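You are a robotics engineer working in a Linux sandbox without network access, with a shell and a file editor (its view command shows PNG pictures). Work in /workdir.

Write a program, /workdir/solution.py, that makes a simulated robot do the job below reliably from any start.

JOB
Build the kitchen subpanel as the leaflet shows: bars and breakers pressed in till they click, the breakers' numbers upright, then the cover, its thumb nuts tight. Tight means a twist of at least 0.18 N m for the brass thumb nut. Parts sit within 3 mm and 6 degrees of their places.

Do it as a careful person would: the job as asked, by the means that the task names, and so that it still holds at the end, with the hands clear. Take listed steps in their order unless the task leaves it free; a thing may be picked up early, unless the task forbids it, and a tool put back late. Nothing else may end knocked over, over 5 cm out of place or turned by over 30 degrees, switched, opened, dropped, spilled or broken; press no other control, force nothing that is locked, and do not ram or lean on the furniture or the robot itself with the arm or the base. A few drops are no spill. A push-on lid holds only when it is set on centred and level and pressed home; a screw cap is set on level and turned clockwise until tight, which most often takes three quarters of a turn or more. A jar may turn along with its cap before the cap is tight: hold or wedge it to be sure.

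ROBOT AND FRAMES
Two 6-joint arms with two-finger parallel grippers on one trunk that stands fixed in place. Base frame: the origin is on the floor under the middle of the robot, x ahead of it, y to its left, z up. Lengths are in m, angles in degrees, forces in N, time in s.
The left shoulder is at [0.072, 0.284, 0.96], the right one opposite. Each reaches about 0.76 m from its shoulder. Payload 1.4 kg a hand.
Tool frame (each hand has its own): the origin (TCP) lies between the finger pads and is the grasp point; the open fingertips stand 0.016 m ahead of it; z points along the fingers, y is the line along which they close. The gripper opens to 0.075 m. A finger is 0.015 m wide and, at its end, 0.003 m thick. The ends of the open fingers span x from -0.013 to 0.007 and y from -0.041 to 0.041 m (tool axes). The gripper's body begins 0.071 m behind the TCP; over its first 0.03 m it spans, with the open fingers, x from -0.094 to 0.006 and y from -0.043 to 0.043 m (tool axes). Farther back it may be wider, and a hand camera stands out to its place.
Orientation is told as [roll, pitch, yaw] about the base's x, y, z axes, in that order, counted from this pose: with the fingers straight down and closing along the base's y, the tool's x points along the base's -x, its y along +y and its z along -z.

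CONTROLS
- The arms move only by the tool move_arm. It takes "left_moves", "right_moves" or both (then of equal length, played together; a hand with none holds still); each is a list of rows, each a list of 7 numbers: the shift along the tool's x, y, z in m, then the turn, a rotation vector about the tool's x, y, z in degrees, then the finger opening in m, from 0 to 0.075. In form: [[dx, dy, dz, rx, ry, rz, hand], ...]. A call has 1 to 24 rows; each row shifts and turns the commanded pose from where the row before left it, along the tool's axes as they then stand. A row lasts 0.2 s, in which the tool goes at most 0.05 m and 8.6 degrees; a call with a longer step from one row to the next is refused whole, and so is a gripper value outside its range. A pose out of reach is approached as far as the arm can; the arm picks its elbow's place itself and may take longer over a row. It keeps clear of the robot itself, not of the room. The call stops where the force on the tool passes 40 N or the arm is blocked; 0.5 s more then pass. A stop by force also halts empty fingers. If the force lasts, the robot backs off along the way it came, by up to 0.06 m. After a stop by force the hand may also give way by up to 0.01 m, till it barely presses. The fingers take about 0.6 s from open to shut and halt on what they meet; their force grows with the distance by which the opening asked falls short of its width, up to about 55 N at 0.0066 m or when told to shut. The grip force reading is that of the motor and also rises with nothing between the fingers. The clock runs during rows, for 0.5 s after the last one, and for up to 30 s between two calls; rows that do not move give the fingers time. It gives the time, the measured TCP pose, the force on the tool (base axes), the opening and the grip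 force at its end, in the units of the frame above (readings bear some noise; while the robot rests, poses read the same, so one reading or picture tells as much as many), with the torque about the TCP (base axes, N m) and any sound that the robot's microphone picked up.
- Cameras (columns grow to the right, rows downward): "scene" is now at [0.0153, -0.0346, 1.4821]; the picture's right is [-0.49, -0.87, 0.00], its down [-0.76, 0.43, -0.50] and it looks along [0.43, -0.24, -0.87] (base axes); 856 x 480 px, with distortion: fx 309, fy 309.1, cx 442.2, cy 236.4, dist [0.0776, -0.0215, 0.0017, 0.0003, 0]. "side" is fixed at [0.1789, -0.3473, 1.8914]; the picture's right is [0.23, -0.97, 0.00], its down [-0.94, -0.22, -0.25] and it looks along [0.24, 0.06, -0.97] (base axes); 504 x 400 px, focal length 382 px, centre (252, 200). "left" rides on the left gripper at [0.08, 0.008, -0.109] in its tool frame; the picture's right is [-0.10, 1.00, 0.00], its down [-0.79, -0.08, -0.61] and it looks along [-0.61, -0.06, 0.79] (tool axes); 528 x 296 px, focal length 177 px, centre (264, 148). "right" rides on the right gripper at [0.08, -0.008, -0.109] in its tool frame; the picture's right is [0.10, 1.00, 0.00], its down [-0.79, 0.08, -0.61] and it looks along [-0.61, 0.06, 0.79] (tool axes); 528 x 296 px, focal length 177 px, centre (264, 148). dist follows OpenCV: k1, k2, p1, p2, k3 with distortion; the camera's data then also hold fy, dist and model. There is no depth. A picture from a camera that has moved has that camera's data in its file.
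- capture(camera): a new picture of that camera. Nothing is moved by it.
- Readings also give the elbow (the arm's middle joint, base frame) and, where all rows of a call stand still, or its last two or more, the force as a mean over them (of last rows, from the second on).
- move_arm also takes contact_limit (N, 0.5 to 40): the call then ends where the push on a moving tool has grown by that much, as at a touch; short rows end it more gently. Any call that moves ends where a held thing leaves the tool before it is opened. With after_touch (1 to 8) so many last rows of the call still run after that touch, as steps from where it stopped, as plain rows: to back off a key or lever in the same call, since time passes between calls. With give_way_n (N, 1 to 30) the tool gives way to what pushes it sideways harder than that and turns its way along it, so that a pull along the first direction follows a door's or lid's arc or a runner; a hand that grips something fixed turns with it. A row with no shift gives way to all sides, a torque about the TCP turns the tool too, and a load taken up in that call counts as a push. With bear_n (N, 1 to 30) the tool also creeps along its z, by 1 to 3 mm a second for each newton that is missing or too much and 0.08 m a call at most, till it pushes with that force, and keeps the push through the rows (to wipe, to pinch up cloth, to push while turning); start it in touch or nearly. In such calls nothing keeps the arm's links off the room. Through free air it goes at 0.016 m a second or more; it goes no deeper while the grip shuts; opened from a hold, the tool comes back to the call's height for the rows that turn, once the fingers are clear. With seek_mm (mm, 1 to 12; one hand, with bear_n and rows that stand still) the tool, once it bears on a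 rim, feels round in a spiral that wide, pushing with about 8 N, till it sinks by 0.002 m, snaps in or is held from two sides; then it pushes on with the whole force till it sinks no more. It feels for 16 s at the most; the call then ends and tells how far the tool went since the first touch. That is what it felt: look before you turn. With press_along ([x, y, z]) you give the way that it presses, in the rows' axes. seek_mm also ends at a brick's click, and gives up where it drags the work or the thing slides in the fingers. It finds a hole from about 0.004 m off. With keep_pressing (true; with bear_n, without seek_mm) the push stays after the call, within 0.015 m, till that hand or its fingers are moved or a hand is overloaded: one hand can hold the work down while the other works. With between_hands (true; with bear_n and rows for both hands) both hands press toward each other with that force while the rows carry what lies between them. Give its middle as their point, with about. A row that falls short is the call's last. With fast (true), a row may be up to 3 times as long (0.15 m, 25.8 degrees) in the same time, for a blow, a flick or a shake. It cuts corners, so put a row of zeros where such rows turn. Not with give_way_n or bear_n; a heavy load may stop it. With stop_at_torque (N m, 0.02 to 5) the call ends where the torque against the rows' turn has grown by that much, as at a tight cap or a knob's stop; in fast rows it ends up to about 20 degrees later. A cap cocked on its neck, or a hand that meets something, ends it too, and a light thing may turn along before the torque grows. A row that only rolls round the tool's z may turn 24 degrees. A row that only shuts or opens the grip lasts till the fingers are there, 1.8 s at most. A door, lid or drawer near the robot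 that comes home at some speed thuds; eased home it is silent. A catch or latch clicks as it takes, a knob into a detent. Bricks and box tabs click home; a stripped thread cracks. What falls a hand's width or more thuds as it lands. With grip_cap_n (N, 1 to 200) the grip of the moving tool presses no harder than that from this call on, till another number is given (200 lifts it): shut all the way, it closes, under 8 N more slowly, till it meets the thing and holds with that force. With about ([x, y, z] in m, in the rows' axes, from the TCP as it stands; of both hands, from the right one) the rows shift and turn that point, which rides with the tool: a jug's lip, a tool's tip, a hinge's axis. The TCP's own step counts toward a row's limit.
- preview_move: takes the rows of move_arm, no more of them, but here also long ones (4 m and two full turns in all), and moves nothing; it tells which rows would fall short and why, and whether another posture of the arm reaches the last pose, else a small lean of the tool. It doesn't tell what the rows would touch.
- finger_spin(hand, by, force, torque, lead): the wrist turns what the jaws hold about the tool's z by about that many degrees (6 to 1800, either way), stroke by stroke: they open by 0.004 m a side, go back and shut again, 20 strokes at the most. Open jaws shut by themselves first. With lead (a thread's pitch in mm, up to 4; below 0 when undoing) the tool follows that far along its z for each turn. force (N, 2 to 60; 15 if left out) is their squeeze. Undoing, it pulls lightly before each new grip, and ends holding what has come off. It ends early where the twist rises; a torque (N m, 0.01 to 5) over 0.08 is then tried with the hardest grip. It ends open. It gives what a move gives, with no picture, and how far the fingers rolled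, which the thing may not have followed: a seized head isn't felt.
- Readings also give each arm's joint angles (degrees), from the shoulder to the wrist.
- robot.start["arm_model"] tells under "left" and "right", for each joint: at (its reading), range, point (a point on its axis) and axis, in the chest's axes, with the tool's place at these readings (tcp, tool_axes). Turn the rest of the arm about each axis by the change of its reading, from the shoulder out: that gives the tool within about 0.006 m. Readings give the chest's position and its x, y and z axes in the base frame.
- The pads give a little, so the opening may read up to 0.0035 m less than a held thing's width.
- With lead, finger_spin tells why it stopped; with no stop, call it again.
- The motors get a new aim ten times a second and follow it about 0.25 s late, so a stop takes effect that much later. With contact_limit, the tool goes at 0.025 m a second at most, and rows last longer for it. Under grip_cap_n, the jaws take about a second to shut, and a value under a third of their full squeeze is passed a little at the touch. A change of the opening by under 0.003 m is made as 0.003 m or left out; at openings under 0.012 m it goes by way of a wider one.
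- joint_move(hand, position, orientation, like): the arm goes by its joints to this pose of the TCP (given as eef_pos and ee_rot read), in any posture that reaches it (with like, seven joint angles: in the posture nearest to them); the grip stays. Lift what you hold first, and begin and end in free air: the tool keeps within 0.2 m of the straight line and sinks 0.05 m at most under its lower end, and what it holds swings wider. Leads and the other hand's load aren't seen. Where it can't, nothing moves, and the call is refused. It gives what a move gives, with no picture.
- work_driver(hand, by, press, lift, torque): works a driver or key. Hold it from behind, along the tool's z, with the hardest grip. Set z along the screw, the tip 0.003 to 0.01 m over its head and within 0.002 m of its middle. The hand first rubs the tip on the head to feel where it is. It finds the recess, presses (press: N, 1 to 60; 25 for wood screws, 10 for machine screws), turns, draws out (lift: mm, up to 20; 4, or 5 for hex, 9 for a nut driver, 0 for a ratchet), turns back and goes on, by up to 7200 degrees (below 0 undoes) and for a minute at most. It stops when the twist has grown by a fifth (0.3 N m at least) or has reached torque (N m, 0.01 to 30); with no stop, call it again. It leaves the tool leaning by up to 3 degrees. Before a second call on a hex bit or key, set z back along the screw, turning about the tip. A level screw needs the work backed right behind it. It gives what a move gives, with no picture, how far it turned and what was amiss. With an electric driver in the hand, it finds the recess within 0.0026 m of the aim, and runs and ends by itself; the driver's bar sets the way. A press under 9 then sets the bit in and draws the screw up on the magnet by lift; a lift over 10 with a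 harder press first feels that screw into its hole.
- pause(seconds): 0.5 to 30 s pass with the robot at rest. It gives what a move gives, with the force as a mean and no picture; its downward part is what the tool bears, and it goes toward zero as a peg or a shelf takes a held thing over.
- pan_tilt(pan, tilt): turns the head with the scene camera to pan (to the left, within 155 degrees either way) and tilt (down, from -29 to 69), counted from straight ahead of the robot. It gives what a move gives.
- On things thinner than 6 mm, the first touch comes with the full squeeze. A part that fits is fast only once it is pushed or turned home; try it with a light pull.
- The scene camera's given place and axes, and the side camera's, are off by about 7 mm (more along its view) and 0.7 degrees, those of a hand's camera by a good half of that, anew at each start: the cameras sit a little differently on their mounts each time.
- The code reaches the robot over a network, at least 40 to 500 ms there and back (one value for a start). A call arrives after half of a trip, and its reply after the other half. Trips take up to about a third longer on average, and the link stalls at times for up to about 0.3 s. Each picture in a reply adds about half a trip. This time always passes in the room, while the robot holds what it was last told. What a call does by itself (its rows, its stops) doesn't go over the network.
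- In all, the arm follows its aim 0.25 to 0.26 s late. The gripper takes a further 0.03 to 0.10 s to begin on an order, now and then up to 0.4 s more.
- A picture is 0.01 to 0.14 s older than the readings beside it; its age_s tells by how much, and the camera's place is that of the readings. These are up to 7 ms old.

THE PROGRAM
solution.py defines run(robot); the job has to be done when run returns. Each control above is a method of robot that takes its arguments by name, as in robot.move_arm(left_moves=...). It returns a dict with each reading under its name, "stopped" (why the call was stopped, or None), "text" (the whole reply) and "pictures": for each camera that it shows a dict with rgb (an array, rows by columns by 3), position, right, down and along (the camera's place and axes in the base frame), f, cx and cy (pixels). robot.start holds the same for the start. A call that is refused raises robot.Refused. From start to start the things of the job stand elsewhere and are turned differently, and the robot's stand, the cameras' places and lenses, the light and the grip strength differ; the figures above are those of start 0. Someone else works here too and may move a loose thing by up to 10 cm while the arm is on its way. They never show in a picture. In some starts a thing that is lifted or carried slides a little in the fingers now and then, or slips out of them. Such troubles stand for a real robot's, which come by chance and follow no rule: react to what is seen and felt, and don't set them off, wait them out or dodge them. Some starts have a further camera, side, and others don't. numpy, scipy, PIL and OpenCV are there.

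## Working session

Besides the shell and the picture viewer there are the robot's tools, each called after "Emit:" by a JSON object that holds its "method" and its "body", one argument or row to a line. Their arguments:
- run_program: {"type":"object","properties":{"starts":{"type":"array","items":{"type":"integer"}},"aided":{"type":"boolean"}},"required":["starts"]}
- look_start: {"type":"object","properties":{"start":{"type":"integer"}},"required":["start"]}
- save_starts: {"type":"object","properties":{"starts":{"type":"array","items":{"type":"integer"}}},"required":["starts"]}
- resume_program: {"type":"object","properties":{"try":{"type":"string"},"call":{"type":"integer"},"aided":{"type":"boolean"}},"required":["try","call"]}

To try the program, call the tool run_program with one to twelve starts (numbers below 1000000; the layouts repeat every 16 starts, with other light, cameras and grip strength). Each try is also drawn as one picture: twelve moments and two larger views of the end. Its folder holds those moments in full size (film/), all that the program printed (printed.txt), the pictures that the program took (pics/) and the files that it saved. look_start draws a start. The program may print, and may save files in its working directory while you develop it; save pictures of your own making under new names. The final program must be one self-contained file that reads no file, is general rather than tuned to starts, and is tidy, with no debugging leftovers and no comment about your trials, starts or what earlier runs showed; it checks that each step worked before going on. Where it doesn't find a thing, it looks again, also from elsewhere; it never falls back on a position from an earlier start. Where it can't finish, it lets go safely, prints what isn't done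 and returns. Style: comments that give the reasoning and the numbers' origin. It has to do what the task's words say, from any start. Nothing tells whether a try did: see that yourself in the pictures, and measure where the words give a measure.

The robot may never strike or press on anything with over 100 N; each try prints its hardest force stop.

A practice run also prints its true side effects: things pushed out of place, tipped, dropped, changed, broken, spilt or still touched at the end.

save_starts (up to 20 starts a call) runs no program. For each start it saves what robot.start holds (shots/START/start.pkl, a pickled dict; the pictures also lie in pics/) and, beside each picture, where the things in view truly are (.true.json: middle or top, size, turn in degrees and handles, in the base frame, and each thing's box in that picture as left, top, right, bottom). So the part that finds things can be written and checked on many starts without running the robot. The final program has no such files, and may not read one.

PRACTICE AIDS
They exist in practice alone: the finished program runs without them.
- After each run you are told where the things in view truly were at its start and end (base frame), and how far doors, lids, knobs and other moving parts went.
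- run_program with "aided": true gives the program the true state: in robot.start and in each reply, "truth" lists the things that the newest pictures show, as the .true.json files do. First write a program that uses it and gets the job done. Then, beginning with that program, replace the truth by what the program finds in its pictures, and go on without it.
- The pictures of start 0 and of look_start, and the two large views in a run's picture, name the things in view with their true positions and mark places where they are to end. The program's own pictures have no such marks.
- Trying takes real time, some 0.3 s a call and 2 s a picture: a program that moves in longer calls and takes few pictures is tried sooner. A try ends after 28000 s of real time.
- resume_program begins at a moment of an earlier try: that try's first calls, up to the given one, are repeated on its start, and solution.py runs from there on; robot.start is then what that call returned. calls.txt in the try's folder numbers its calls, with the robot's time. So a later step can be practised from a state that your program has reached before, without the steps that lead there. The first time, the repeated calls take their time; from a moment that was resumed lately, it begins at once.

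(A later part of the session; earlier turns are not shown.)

View /workdir/v/a.png

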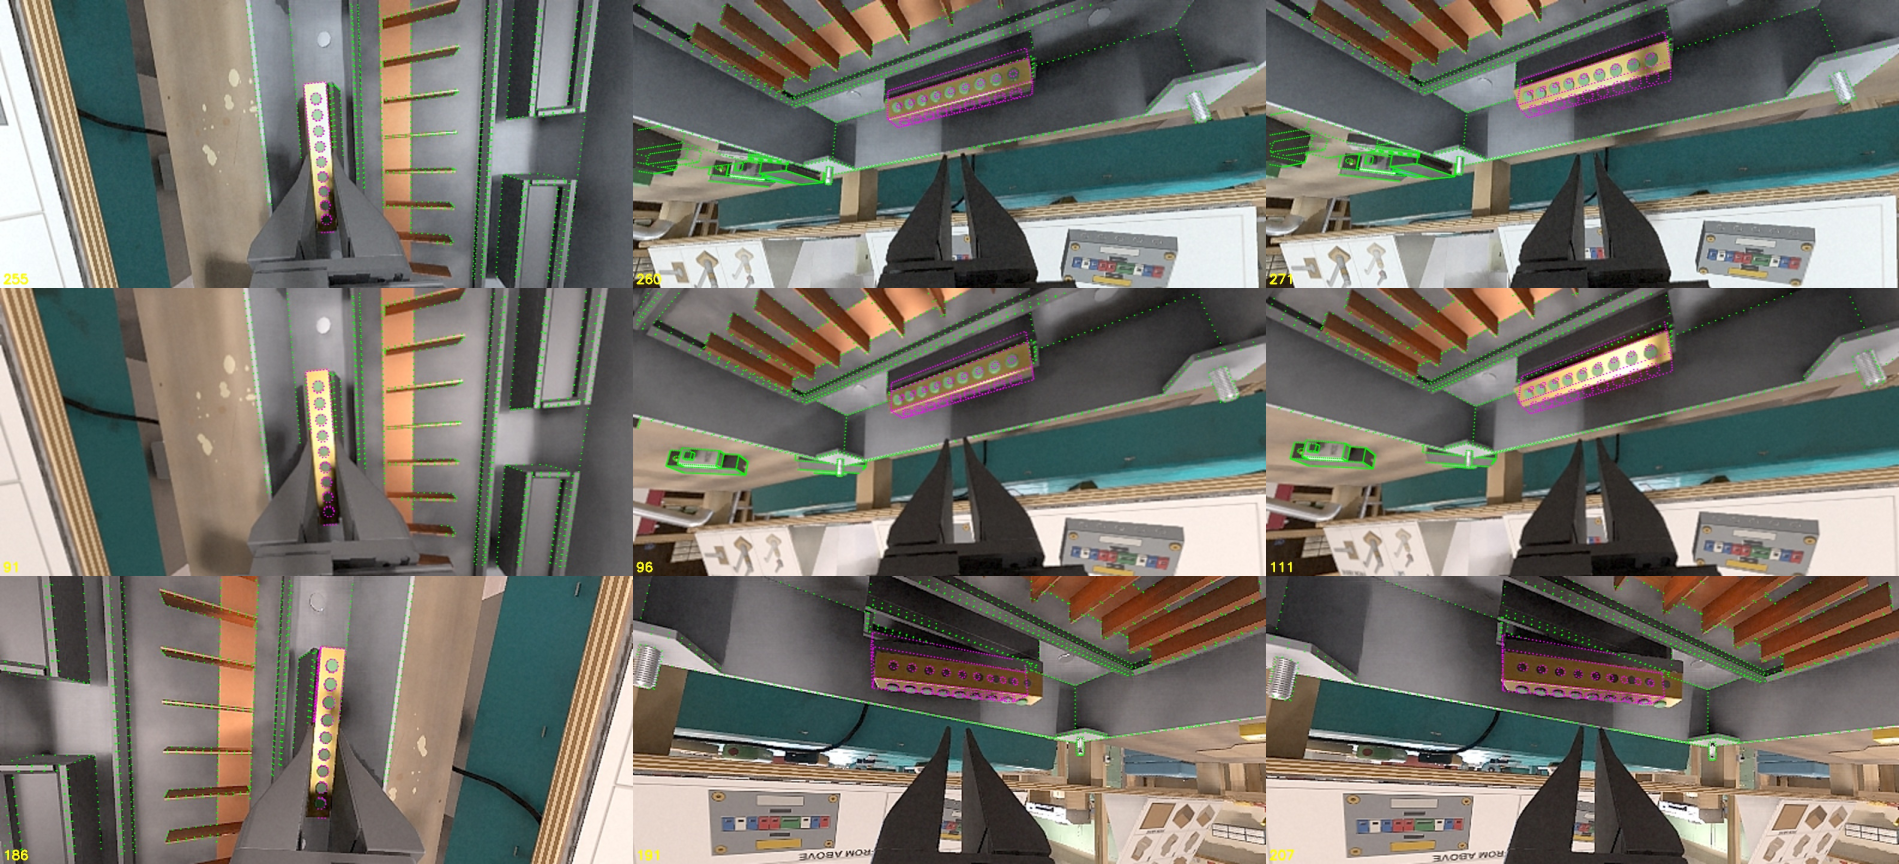

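```bash
cd /workdir; ls; wc -l src/*.py; cat src/work.py
```

```text
__pycache__
ba0.py
boxfits.pkl
boxfits2.pkl
boxfits3.pkl
brkviews.pkl
build.py
cfg.json
cl.py
data
dev.py
drs.py
e42.py
e43.py
e44.py
e45.py
e46.py
e47.py
e48.py
e49.py
e50.py
ed.py
ev.py
exs.py
fin.py
fitbox.py
fitbrk.py
h1.npy
h2.npy
heard.py
heldset.py
mkclose.py
mkdata.py
mkheld.py
mkheld2.py
mkheld3.py
mkheld4.py
mkw.py
mm.py
mock.py
mont.py
mounts.pkl
mx.py
nn.py
nuterr.py
nuts.py
o1
o1.txt
o2
o2.txt
pics
pl.py
pops.py
prs.py
prstat.py
q1.py
q2.py
q3.py
runs
shots
slips.py
sol_drag.py
sol_main.py
sol_nut.py
sol_nut2.py
sol_press.py
sol_t.py
solution.py
src
src_v1
src_v10
src_v11
src_v12
src_v2
src_v3
src_v4
src_v5
src_v6
src_v7
src_v8
src_v9
src_v9b
st.py
st2.py
start0
t1.py
t2.py
t3.py
t_kin.py
tclose.py
tcov.py
tdet.py
tdet8.py
tex.py
tfar.py
tft.py
theld.py
theld4.py
tin.py
top.py
tplan.py
tplan2.py
tpress.py
tr.py
tres.py
tri.pkl
trk.py
tw.py
tw2.py
up.py
v
vdet.py
zoom.py
   259 src/arm.py
    45 src/cam.py
   155 src/cell.py
   158 src/colours.py
    65 src/devlog.py
   151 src/edges.py
    69 src/explore.py
    92 src/grips.py
    59 src/hand.py
   116 src/kin.py
    64 src/lab.py
    51 src/parts.py
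   403 src/plan.py
   133 src/room.py
   298 src/search.py
   126 src/shapes.py
    20 src/tap.py
   781 src/work.py
  3045 total
from plan import *


def widest(cell, thing, tools, width, most=0.02):
    """The widest opening, up to most beyond the thing's width, at which the gripper keeps clear at these poses."""
    openings = np.minimum(width + np.arange(most, 0.005, -0.002), 0.075)
    gaps = [hand_gap(np.array(tools), opening, cell.solids(thing)[1:]).min() for opening in openings]
    return openings[np.argmax(np.minimum(gaps, 0.004) + 0.3 * openings)]


def approach(cell, thing, T, width, opening):
    """The pose just clear of a thing from which the gripper has the most room on its way to the grasp T."""
    ways = np.array([mix * np.array([0, 0, 1]) - (1 - mix) * T[:3, 2] for mix in (1, 0.67, 0.33, 0)])
    ways = pose(ways[:, None] / np.linalg.norm(ways, axis=1)[:, None, None] * np.arange(0.004, 0.041, 0.004)[:, None]) @ T
    way = max(ways, key=lambda tools: np.minimum(hand_gap(tools, opening, cell.solids()[1:]), 0.008).sum())
    clear = hand_gap(way, max(width - 0.008, 0), [(thing.kind.blocks, thing.T)]) > 0.006
    return way[max(clear.argmax(), 2) if clear.any() else -1]


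def look_closely(cell, arm, thing):
    """Brings the map of a thing and its neighbours, and the tool's place among them, up to date.

    If the thing isn't there, it is looked for elsewhere, and the answer is False."""
    cam = arm.picture()
    snap(cell, ("close", cell.things.index(thing)))  #dev
    located = cell.locate(arm, cam)
    claim(cell, cam, thing)
    if weigh_poses(cell, arm, cam, thing, [thing.T])[1][0] < 400:
        # It is hidden from here: the hand looks from above, and comes back.
        joints = arm.joints()
        note("hidden")  #dev
        look_again(cell, arm, thing, thing.middle)
        cell.travel(arm, joints)
        cell.locate(arm, arm.picture())
        return thing.T is not None
    if not examine(cell, arm, cam, thing) and not examine(cell, arm, cam, thing, 0.13):
        cell.phantoms.append((thing.name, thing.middle))
        look_again(cell, arm, thing, thing.middle)
        return False
    if thing.resting:
        # That the thing rests on the bench tells the camera's height and tilt, also where the box is out of sight.
        shapes, things = cell.scene(cam, arm)
        k = things.index(thing)
        fit = Fit(cam, shapes, [k, 0] if located else [k], [k], diagonal(loose(0.002, 0.3), planar(thing.T, 0.003, rad(2))), BENCH, False)
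        thing.T = fit.things[k][1]
        arm.believe(cam.T)
        note("close", "located" if located else "", cell.last_locate[0], "%.2f" % cell.last_locate[1], fmt(cell.last_locate[2][:3]), fmt(fit.x[:3] * 1e3))  #dev
    for other in cell.things:
        if other is not thing and other.T is not None and not other.home and np.linalg.norm(other.middle - thing.middle) < 0.13:
            old = other.T
            fit = cell.refit(arm, cam, other, 0.003, 3)
            if fit.share.max() < 0.45:
                other.T = old
                # A neighbour in good view that doesn't match may lie another way, and so be in the fingers' way.
                if fit.count > 100 and other.name != "cover":
                    examine(cell, arm, cam, other, 0.03)
    return True


def moved(A, B):
    """Whether two poses differ by more than a plan's slack."""
    return np.linalg.norm((A - B)[:3, 3]) > 0.015 or np.linalg.norm((A - B)[:3, :3]) > 0.3


def take(cell, arm, thing, g):
    """Picks a thing up with its grasp number g. Returns False if a look shows that the plan no longer holds."""
    G, width, planned = thing.kind.tools[g], thing.kind.widths[g], thing.T
    arm.grip(widest(cell, thing, [planned @ G], width))
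    cell.travel(arm, arm.solve(lookout(planned @ G))[0])
    if not look_closely(cell, arm, thing):
        thing.blame(g, 1.0)
        return False
    thing.T = min(thing.T @ thing.kind.turns, key=lambda T: np.linalg.norm(T - planned))
    T = thing.T @ G
    opening = widest(cell, thing, [T], width)
    if moved(T, planned @ G) or not np.isfinite(strain(*arm.solve(T), 0.5)) or hand_gap(T[None], opening, cell.solids(thing)[1:])[0] < 0:
        note("replan", fmt(six(inv(planned) @ thing.T)), strain(*arm.solve(T), 0.5))  #dev
        thing.blame(g, 0.2)
        return False
    arm.grip(opening)
    hover = approach(cell, thing, T, width, opening)
    arm.line(hover, speed=0.06)
    arm.settle(hover, 0.0018, PAD, tries=3)
    arm.line(T, speed=0.04)
    if arm.settle(T, 0.0018, PAD, 0.8) < 0.005:
        arm.grip(0)
    note("gripped", fmt(six(inv(T) @ arm.tool())), "w %.1f of %.1f, open %.0f" % (arm.width * 1e3, width * 1e3, opening * 1e3), fmt((hover - T)[:3, 3] * 1e3, 0))  #dev
    # The pads give by up to 3.5 mm.
    if not -0.005 < arm.width - width < 0.002:
        arm.grip(opening)
        arm.line(hover, lookout(T))
        thing.lead = 0.0
        raise Setback("the fingers missed")
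    # The pads have turned and pushed the thing's faces into line with their own.
    off = inv(T) @ arm.tool()
    cell.held, cell.origin, arm.load = thing, thing.T if thing.resting else None, arm.width
    cell.grasp = cell.anchor = G @ pose(off[:3, 3] * (1, 0, 1), rot(1, logm(off[:3, :3])[1]))
    cell.down, cell.slid = -T[2, :3], False
    arm.line(up(arm.tool(), 0.03))
    return True


def drag(cell, thing, after, start, end):
    """Draws a thing over the bench with the shut fingertips on its top, from start to end, towards the pose after."""
    planned = thing.T
    cost, arm, tools, tip = drag_hand(cell, np.linspace(start, end, 3), cell.solids(thing))
    note("drag", thing.name, "%.1f" % cost, arm.hand, fmt(start[:2] * 1e3, 0), fmt((end - start)[:2] * 1e3, 0))  #dev
    arm.grip(0)
    cell.travel(arm, arm.solve(lookout(tools[0]))[0])
    if not look_closely(cell, arm, thing):
        return
    thing.T = min(thing.T @ thing.kind.turns, key=lambda T: np.linalg.norm(T - planned))
    if moved(thing.T, planned):
        return
    shift = pose(apply(thing.T @ inv(planned), start) - start)
    tools, thing.pulled = shift @ tools, thing.pulled + 1
    # Pads grip a little better than the bench does, so a push of a few times its weight takes the thing along.
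    force = {"ground bar": 7, "green breaker": 5}.get(thing.name, 3) + min(thing.pulled, 4)
    way = (end - start) / np.linalg.norm(end - start)
    arm.settle(arm.over(tools[0], 0.008, tip), 0.002, tip, turn=0.01)
    arm.push((0, 0, -force), tip, arm.lower(tools[0], tip))
    arm.line(*tools[1:], speed=0.04, touch=True, bend=arm.bend(force * (0.5 * way - (0, 0, 1)), tip))
    thing.T = shift @ after
    arm.relax()
    arm.line(up(arm.tool(), 0.02), lookout(arm.tool()))
    cam = arm.picture()
    cell.locate(arm, cam)
    if not examine(cell, arm, cam, thing, 0.05):
        look_again(cell, arm, thing, (start + end) / 2)


def watch(cell, arm, T):
    """Looks at the held thing and the box. Returns the thing's shift and turn from pose T, and whether it showed."""
    cam = arm.picture()
    snap(cell, "watch")  #dev
    share = refit_held(cell, arm, cam)
    cell.locate(arm, cam)
    miss = offset(T, arm.tool() @ inv(cell.grasp))
    note("watch", mmd(miss), "held %.2f" % share, fmt(six(inv(cell.anchor) @ cell.grasp)), "slid" * cell.slid, cell.last_locate[0], "%.2f" % cell.last_locate[1], truly(cell, cell.held, arm.tool() @ inv(cell.grasp)))  #dev
    cell.scene(cam, arm); show(cell, cam, [cell.held.T], cell.held)  #dev
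    return miss, share > 0.1


def align(cell, arm, T, height, within, turn=0.03, tries=5):
    """Brings the held thing to where it will sink by this height to pose T, by pictures of it and of the box."""
    for k in range(tries + 1):
        hover = arm.over(T @ cell.grasp, height, cell.foot)
        if k and arm.settle(hover, within, cell.foot, turn=turn, tries=0) < within:
            return
        if k < tries:
            arm.settle(hover, 0.7 * within, cell.foot, turn=turn)
            if not watch(cell, arm, hover @ inv(cell.grasp))[1]:
                raise Setback("the camera doesn't see what the hand holds")


def carry(cell, arm, poses, fees, entry, height):
    """Takes the held thing to about this height over that of the poses which suits the grasp best, and returns the pose."""
    there, solids = None, cell.solids()
    for _ in range(4):
        tools = poses @ cell.grasp
        cost = fees + strain(*arm.solve(tools), 0.5)
        if entry is not None:
            cost += strain(*arm.solve(entry @ tools), 0.3) / 2 + squint(tools, solids)
        some = np.isfinite(cost)
        if some.any():
            cost[some] += tightness([arm], tools[some], np.full(some.sum(), arm.width), solids, SWING * (entry is None))[0]
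        if not np.isfinite(cost.min()):
            break
        if there is not None and cost[there] < cost.min() + 1.5:
            return poses[there]
        there = cost.argmin()
        note("carry to", there, "%.1f" % cost[there])  #dev
        goal = arm.solve(up(tools[there], height) if entry is None else arm.over(tools[there], height, cell.foot))[0]
        cell.travel(arm, goal, detour(cell, arm, goal))
        watch(cell, arm, poses[there])
    raise Setback("the grasp doesn't suit the place")


def touch_down(cell, arm, T, force):
    """Lowers the held thing to pose T and lets it bear with a force. Returns its shift and turn from T."""
    joints = arm.lower(T @ cell.grasp, cell.foot)
    pre = offset(T, arm.tool() @ inv(cell.grasp))  #dev
    arm.push((0, 0, -force), cell.foot, joints)
    mid = offset(T, arm.tool() @ inv(cell.grasp))  #dev
    arm.relax()
    note("down", mmd(pre), mmd(mid), mmd(offset(T, arm.tool() @ inv(cell.grasp))))  #dev
    return offset(T, arm.tool() @ inv(cell.grasp))


def let_go(cell, arm, T):
    """Opens the fingers on the held thing, which comes to rest at T, and draws the hand away."""
    thing, tool, width = cell.held, arm.tool(), arm.width + 0.001
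    opening = widest(cell, thing, [tool], width, 0.014)
    cell.held, thing.T = None, T
    arm.grip(opening)
    arm.line(approach(cell, thing, tool, width, opening), lookout(tool), speed=0.06)


def put_down(cell, arm, T):
    """Sets the held thing on the bench: at pose T, or elsewhere if there is none or the way it is held doesn't allow that."""
    thing = cell.held
    stops, tolls = stops_for(cell, thing)
    # Held so that it can't be set on any face, it is let go with its lowest corner, or the fingers', just over the bench.
    tools = pose(stops[::7, None, :3, 3], rot(2, rad([-60, 0, 60])) @ rot(1, rad(-30)) @ DOWN).reshape(-1, 4, 4)
    balls = cell.balls(arm)
    tools[:, 2, 3] += BENCH + 0.002 - (apply(tools, balls[:, :3])[..., 2] - balls[:, 3]).min(1)
    if T is not None:
        stops, tolls = np.concatenate([[T], stops]), np.r_[0, 4 + tolls + np.linalg.norm(stops - T, axis=(1, 2))]
    stops, tolls = np.concatenate([stops, tools @ inv(cell.grasp)]), np.r_[tolls, np.full(len(tools), 30)]
    for _ in range(3):
        T = carry(cell, arm, stops, tolls, None, 0.03)
        arm.settle(arm.over(T @ cell.grasp, 0.012, cell.foot), 0.003, cell.foot, turn=0.06)
        miss = touch_down(cell, arm, T, 2.0)
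        if miss[2] < 0.012:
            break
        # Something is in the way there.
        tolls = tolls + 20 * (np.linalg.norm((stops - T)[:, :3, 3], axis=1) < 0.06)
    let_go(cell, arm, pose(miss[:3] * (1, 1, 0)) @ T)
    if not thing.resting:
        look_again(cell, arm, thing, thing.middle)


def sweep(cell, arm, rake, thing, shove):
    """Pushes a thing that the fingers can't reach with the part that they hold, and puts that back."""
    for height in (0.05, 0.025):
        options = rakings(cell, thing, rake, shove, cell.grasp[None], [arm])
        if not options:
            raise Setback("the grasp doesn't suit the stroke")
        way = options[0][3]
        note("rake", "over" if height > .03 else "down", "%.1f" % options[0][0], fmt(apply(inv(cell.box), thing.middle)[:2] * 1e3, 0), fmt((way[-1] - way[0])[:2, 3] * 1e3, 0))  #dev
        cell.travel(arm, arm.solve(up(way[0] @ cell.grasp, height))[0])
        watch(cell, arm, way[0])
    tools, tip = way @ cell.grasp, apply(inv(cell.grasp), rake.kind.outline[(rake.kind.outline @ way[0, 2, :3]).argmin()])
    arm.settle(arm.over(tools[0], 0.018, tip), 0.002, tip, turn=0.02)
    arm.lower(tools[0], tip)
    note("rake down", mmd(offset(tools[0], arm.tool(), tip)))  #dev
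    # It slides on the bench under a light push, and stops where the arm gives by more than pushing a part takes.
    for T in tools[1:]:
        arm.line(T, speed=0.05, touch=True, bend=arm.bend((0, 0, -1), tip))
        note("raked", mmd(offset(T, arm.tool(), tip)))  #dev
        if np.linalg.norm(offset(T, arm.tool(), tip)[:3]) > 0.016:
            break
    shift = (apply(arm.tool(), tip) - apply(tools[0], tip)) * (1, 1, 0)
    thing.T, centre = pose(shift) @ thing.T, thing.middle + 0.7 * shift
    arm.relax()
    arm.line(up(arm.tool(), 0.03))
    watch(cell, arm, way[-1])
    try:
        put_down(cell, arm, cell.origin)
    finally:
        thing.T, thing.strayed = None, True
    look_again(cell, arm, thing, centre)


def fingertips(cell, thing, S):
    """The arm, opening, tool pose and point between the fingertips that press hardest on a part in its seat S.

    The tips stand side by side along the box, and the hand leans about that line, so both bear and the part can't tip.
    The wrist sets the limit, so the push should slant away from the arm: from the part's near side, astride a toggle."""
    if "bar" in thing.name:
        half, spots = 0.007, [(-0.002, y, 0.024, 0.008) for y in (0, 0.005, -0.005, 0.01, -0.01)]
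    else:
        half, spots = 0.0195, [(x, 0, NOSE / 1000, 0.012) for x in (0.001, 0.004, 0.007)]
        spots += [(x, 0, NOSE / 1000, thing.kind.size[1] - 0.007) for x in (-0.005, -0.011)]
< truncated lines 398-620 >
...ands over the cover."""
    S = thing.T
    cell.travel(arm, arm.solve(lookout(way[0]))[0])
    cam = arm.picture()
    cell.locate(arm, cam)
    shapes, things = cell.scene(cam, arm)
    k = things.index(thing)
    fit = Fit(cam, shapes, [k], [k], diagonal(np.zeros((6, 0)), np.diag([0.0003, 0.0003, 0.005, 0.005, 0.005, 0])), BENCH)
    note("nut height", fmt(fit.x[6:9] * 1e3), "%.2f" % fit.share[k], cell.last_locate[0], "%.2f" % cell.last_locate[1], truly(cell, thing, S))  #dev
    show(cell, cam, [fit.things[k][1]], thing)  #dev
    return fit.x[8]


def stroke(arm, thing, way, squeeze, twist, turning):
    """Grips a nut and turns it along the way till the twist grows by so much. Returns whether it did."""
    arm.grip(0, grip_cap_n=squeeze)
    if not 0.021 < arm.width < 0.028:
        arm.grip(0.044, grip_cap_n=200)
        thing.T, thing.turned = None, 0
        raise Setback("no nut between the fingers")
    start, tight = arm.tool(), False
    try:
        arm.follow(arm.solve(way[1:])[0], touch=True, turning=turning, stop_at_torque=twist)
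    except Stopped as stop:
        tight = "torque" in str(stop)
        if not tight:
            raise
    finally:
        note("stroke", squeeze, tight, "w %.1f f %.0f" % (arm.width * 1e3, arm.reply[arm.hand + "_gripper_force"]), "tz %.2f" % arm.reply[arm.hand + "_torque"][2], fmt(six(inv(way[-1]) @ arm.tool())), arm.reply.get("heard"))  #dev
        k = np.linalg.norm(way - arm.tool(), axis=(1, 2)).argmin()
        thing.turned += 5 * k
        arm.grip(0.044, grip_cap_n=200)
    arm.follow(arm.solve(way[k::-1])[0])
    return tight


def tighten(cell, thing, S):
    """Runs a nut down its stud and tightens it. Returns whether it is tight on the cover."""
    arm, way = best_stroke(cell, thing, S)
    if arm is None:
        return False
    arm.grip(0.044)
    thing.T = S
    before = nut_height(cell, arm, thing, way)
    arm.line(up(way[0], 0.025), up(way[0], THREAD * max(1 - thing.turned / 360 / TURNS, 0)), speed=0.06)
    most, firm, done = thing.turned + 360 * (TURNS + 3), False, False
    while not done and thing.turned < most:
        here = up(way, THREAD * max(1 - thing.turned / 360 / TURNS, 0))
        # Squeezed with 25 N the pads slip at about 0.35 N m, which spares the thread when the nut comes home at speed.
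        # Then the full grip and a slow turn have to meet 0.3 N m at once: well over the 0.18 asked for.
        tight = stroke(arm, thing, here[:6], 200, 0.3, 8) if firm else stroke(arm, thing, here, 25, 0.2, 37)
        done, firm = firm and tight, tight
    note("turned", thing.turned, done)  #dev
    arm.line(up(arm.tool(), 0.025))
    # A nut that binds early stands high. The height seen is off by up to 3 mm, but by the same before and after.
    after = nut_height(cell, arm, thing, way)
    return done and (thing.turned > 180 * TURNS or after < 0.0025 or before - after > 0.003)


def fit_nut(cell, arm, thing, S):
    """The nut takes its stud from 2.5 mm off, but along the line of sight a picture of it is out by up to 6 mm.

    So it is first set on the stud's tip with its hole well aside, and then at one spot after another till it sinks lower."""
    end = carry(cell, arm, *goals_for(cell, thing.name, S), 0.03)
    depth, sight = (STUD_TIP - RIM - 2) / 1000 - THREAD, (end @ cell.grasp @ arm.mount - end)[:3, 3]
    along, steep = sight * (1, 1, 0) / np.linalg.norm(sight[:2]), sight[2] ** 2 / (sight @ sight)
    tip, error = -np.inf, 0.0
    for spot in ((0, 5), (0, 0), (2, 0), (-2, 0), (1, -2), (1, 2), (4.5, 0), (-4, 0), (0, 0)):
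        aim = pose(np.array(spot) / 1000 @ (along, np.cross(along, (0, 0, 1))) + (0, 0, error)) @ end
        align(cell, arm, up(aim, depth), 0.008, 0.001, 0.01, 3)
        felt = touch_down(cell, arm, aim, 1.0)[2] - depth
        # Two touches are compared by the joints alone, since each picture shifts the heights a little.
        height = apply(forward(arm.hand, arm.read), PAD)[2]
        note("felt", spot, "%.1f %.1f" % (felt * 1e3, (height - tip) * 1e3), "elev %.0f" % np.degrees(np.arcsin(steep ** .5)))  #dev
        if height > tip:
            tip, error = height, np.clip(error + felt, -0.004, 0.003) * steep
        # One that is lower may also have slipped down beside the stud, 11 mm off or more.
        elif height < tip - 0.0045 and np.linalg.norm(watch(cell, arm, end)[0][:2]) < 0.007:
            return let_go(cell, arm, end)
        arm.line(up(arm.tool(), 0.008 + tip - height), speed=0.04)
    raise Setback("the nut doesn't find its stud")


# For each sort of part: how it is brought onto its seat, and how it is made fast there.
METHODS = dict(bar=(fit_bar, press), breaker=(fit_breaker, press), cover=(fit_cover, check_cover), nut=(fit_nut, tighten))


def transfer(cell, thing, steps, finish):
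    """Carries out a plan's first step. If that is also its last, the held thing goes to the function finish, if there is one."""
    note("plan", thing.name, desc(thing, steps))  #dev
    arm, g, thing.T, goal = steps[0]
    try:
        if take(cell, arm, thing, g):
            if len(steps) > 1 or finish is None:
                put_down(cell, arm, goal)
            else:
                finish(cell, arm, thing)
    except Setback:
        thing.blame(g, 1.5)
        raise


def by_pull(cell, thing, without=(), most=np.inf):
    """The move that drags a breaker to where it is easier to take, if that costs less than most.

    The metal parts cling to the bench more than to a fingertip."""
    pull = thing.resting and "breaker" in thing.name and plan_pull(cell, thing, without, most - thing.pulled)
    return functools.partial(drag, cell, thing, *pull) if pull else None


def clear_for(cell, thing, other, spared):
    """The move that takes another part away from a thing, if there is one."""
    stops = stops_for(cell, other, avoid=[(thing.middle, 0.2), (other.middle, 0.1)])
    return next_move(cell, [other], (*stops, None), spared=(*spared, thing)) if len(spared) < 2 and other not in spared else None


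def by_rake(cell, thing, spared):
    """The move that pushes a thing nearer with another part, or makes way for that; if there is one."""
    if not thing.resting or thing.name == "cover" or not (raking := plan_raking(cell, thing)):
        return None
    shove, rake, steps = raking
    note("raking", thing.name, fmt(shove[2] * 1e3, 0), fmt(shove[0][:2], 2), [t.name for t in shove[3]])  #dev
    if shove[3]:
        return next(filter(None, (clear_for(cell, thing, other, spared) for other in shove[3])), None)
    return functools.partial(transfer, cell, rake, steps, functools.partial(sweep, thing=thing, shove=shove))


def next_move(cell, things, goals, finish=None, spared=()):
    """The move that best helps one of the things towards the goal poses, as a function to call; None if there is none."""
    cost, steps, thing = min(((*plan(cell, t, *goals), t) for t in things), key=lambda option: option[0])
    if steps:
        hardship = effort(cell, thing, thing.T, cell.solids(thing))
        note("next", thing.name, "%.1f %.1f" % (cost, hardship))  #dev
        move = hardship > 4 and by_pull(cell, thing, most=hardship) or hardship > 7 and by_rake(cell, thing, spared)
        return move or functools.partial(transfer, cell, thing, steps, finish)
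    if move := next(filter(None, (by_rake(cell, t, spared) for t in things if behind(cell, t))), None):
        return move
    # Rather than pull a thing awkwardly, room is made for it.
    for most in (5, np.inf):
        if move := next(filter(None, (by_pull(cell, t, most=most) for t in things)), None):
            return move
        # That neighbour goes whose absence, with that of the nearer ones, frees it.
        for t in things if len(spared) < 2 else ():
            others = [o for o in cell.things if o.T is not None and not o.home and o is not t and o not in spared and o.name != "cover"]
            others = sorted(others, key=lambda o: np.linalg.norm(o.middle - t.middle))[:5]
            for k, other in enumerate(others):
                if most == 5 and plan(cell, t, *goals, without=others[:k + 1])[1] or by_pull(cell, t, others[:k + 1], most):
                    if move := clear_for(cell, t, other, spared):
                        return move
    return next(filter(None, (by_rake(cell, t, spared) for t in things if not behind(cell, t))), None)


def choose(cell, name, S):
    """The next move for a part of this name and its seat S, or None."""
    loose = [t for t in cell.things if t.T is not None and not t.home]
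    # What lies behind the box is fetched out first: that takes the room in the empty box, or a bar as a rake.
    bench, _, *fixed = cell.solids(*loose)
    built = [block("steel", 100, 150, (0, STUD_TIP + 5))], cell.box
    for t in loose:
        if t.name != name and behind(cell, t) and effort(cell, t, t.T, [bench, built, *fixed]) > 4:
            if move := next_move(cell, [t], (*stops_for(cell, t), None)):
                return move
    things = [t for t in loose if t.name == name]
    # One that is in the box already would be in another's way.
    things = [t for t in things if not t.resting] or things
    return next_move(cell, things, goals_for(cell, name, S), functools.partial(METHODS[name.split()[-1]][0], S=S)) if things else None


def recover(cell):
    """Frees the hand after a setback: what it has lost is looked for, and what it holds is put back."""
    arm, thing, cell.arm.load = cell.arm, cell.held, 0.0
    arm.relax()
    where = arm.tool()
    arm.line(up(where, 0.04), speed=0.06)
    if thing and arm.width < 0.005:
        cell.held = None
        look_again(cell, arm, thing, where[:3, 3])
    elif thing:
        arm.load = arm.width
        put_down(cell, arm, cell.origin)


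def on_seat(thing, S, slack=1.0):
    """Whether a thing stands on the seat S, or up its stud, give or take what a picture from afar leaves open."""
    miss = min((offset(S, T) for T in thing.T @ thing.kind.turns), key=lambda miss: np.linalg.norm(miss[3:]))
    return np.linalg.norm(miss / (0.005, 0.005, 0.009, 0.15, 0.15, 0.2)) < slack


def open_seats(cell):
    """The leaflet's parts that are not fitted, each with its seat."""
    return [(name, cell.box @ S) for name, S in LEAFLET if not any(t.home and np.allclose(t.T, cell.box @ S) for t in cell.things)]


def mend(cell, near):
    """A latch has let go since the work at this place began: presses the likeliest part again."""
    # The part that has just clicked is less likely than its neighbours, and so is one that has been pressed in vain.
    thing = min(cell.clicked, key=lambda t: (np.linalg.norm(t.T[:3, 3] - near) or 0.045) + 0.08 * t.pressed)
    S, thing.pressed = thing.T, thing.pressed + 1
    note("MEND", thing.name, fmt(S[:2, 3] * 1e3, 0))  #dev
    try:
        press(cell, thing, S)
    finally:
        # One that has jumped off its seat is fitted anew; one that merely doesn't show is taken to be there still.
        thing.home = thing.T is None or on_seat(thing, S)
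        thing.T = S if thing.home else thing.T


def search_anew(cell, name):
    """Forgets what is known of the loose parts of this name, and looks for them. One that doesn't show keeps its last place."""
    things = [t for t in cell.things if t.name == name and not t.home]
    known, cell.phantoms = [t.T for t in things], []
    for t in things:
        t.T, t.mishaps, t.strayed = None, 0.0, True
    survey(cell)
    for t, T in zip(things, known):
        if t.T is None and T is not None and all(o.T is None or np.linalg.norm((o.T - T)[:3, 3]) > 0.02 for o in things):
            t.T = T


def install(cell, name, S):
    """Brings a part of this name to its seat S and makes it fast, deciding anew after every move. Returns whether that worked."""
    troubled, done, vain, searches = False, False, 0, 0
    for _ in range(50):
        try:
            if troubled:
                recover(cell)
            troubled = False
            save(cell, name)  #dev
            if done and cell.robot.latched >= len(cell.clicked):
                return True
            if done:
                mend(cell, S[:3, 3])
                continue
            things = [t for t in cell.things if t.name == name and not t.home and t.T is not None]
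            thing = next((t for t in things if on_seat(t, S, 2.5)), None)
            # A part that is askew, or has been pressed thrice in vain, is set in afresh if it can be. A nut is never pulled at.
            fresh = not thing or "nut" not in name and (vain > 2 or not on_seat(thing, S))
            if move := fresh and choose(cell, name, S):
                vain = 0
                move()
            elif thing:
                vain += 1
                done = METHODS[name.split()[-1]][1](cell, thing, S)
                if done:
                    thing.T, thing.home = S, True
                    continue
                note("NOT FAST", name)  #dev
                if thing.T is None:
                    look_again(cell, cell.arm, thing, S[:3, 3])
            elif (searches := searches + 1) < 5:
                note("NO MOVE", name, len(things))  #dev
                search_anew(cell, name)
            if searches == 5 or vain > 9:
                break
        except (Setback, cell.robot.Refused, np.linalg.LinAlgError) as setback:
            note("SETBACK", name, setback)  #dev
            troubled = True
        except (TypeError, ValueError, IndexError, AttributeError, KeyError, NameError, StopIteration):  #dev
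            note("CRASH", name, crashed(), loud=True); troubled = True  #dev
    return False


def begin(cell):
    """Finds the box, calibrates both arms on it and finds the parts. Returns whether there is a box."""
    cell.things = [Thing(name) for name in TELLTALE for part, _ in LEAFLET if part == name]
    cams = [find_box(cell)]
    if cell.box is not None:
        for arm in cell.arms:
            cams += cell.calibrate(arm)
        survey(cell, cams)
    return cell.box is not None


def stand_down(cell):
    """Puts down what a hand may still hold, and takes both hands away."""
    for step in (recover, recover, *[functools.partial(Cell.park, arm=arm) for arm in cell.arms * 2]):
        if cell.held or step is not recover:
            with contextlib.suppress(Setback):
                step(cell)


def run(robot):
    cv2.setNumThreads(1)
    cell = Cell(robot)
    try:
        # A few rounds to spare, for parts that come loose again.
        for _ in range(len(LEAFLET) + 4 if begin(cell) else 0):
            if not open_seats(cell) or not install(cell, *open_seats(cell)[0]):
                break
    except Setback as setback:
        print("Stopped:", setback)
    stand_down(cell)
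    left = [name for name, _ in (LEAFLET if cell.box is None else open_seats(cell))]
    left += ["a bar or breaker has come loose"] * (cell.robot.latched < len(cell.clicked))
    print("Not done: " + ", ".join(left) if left else "The subpanel is built.")
```

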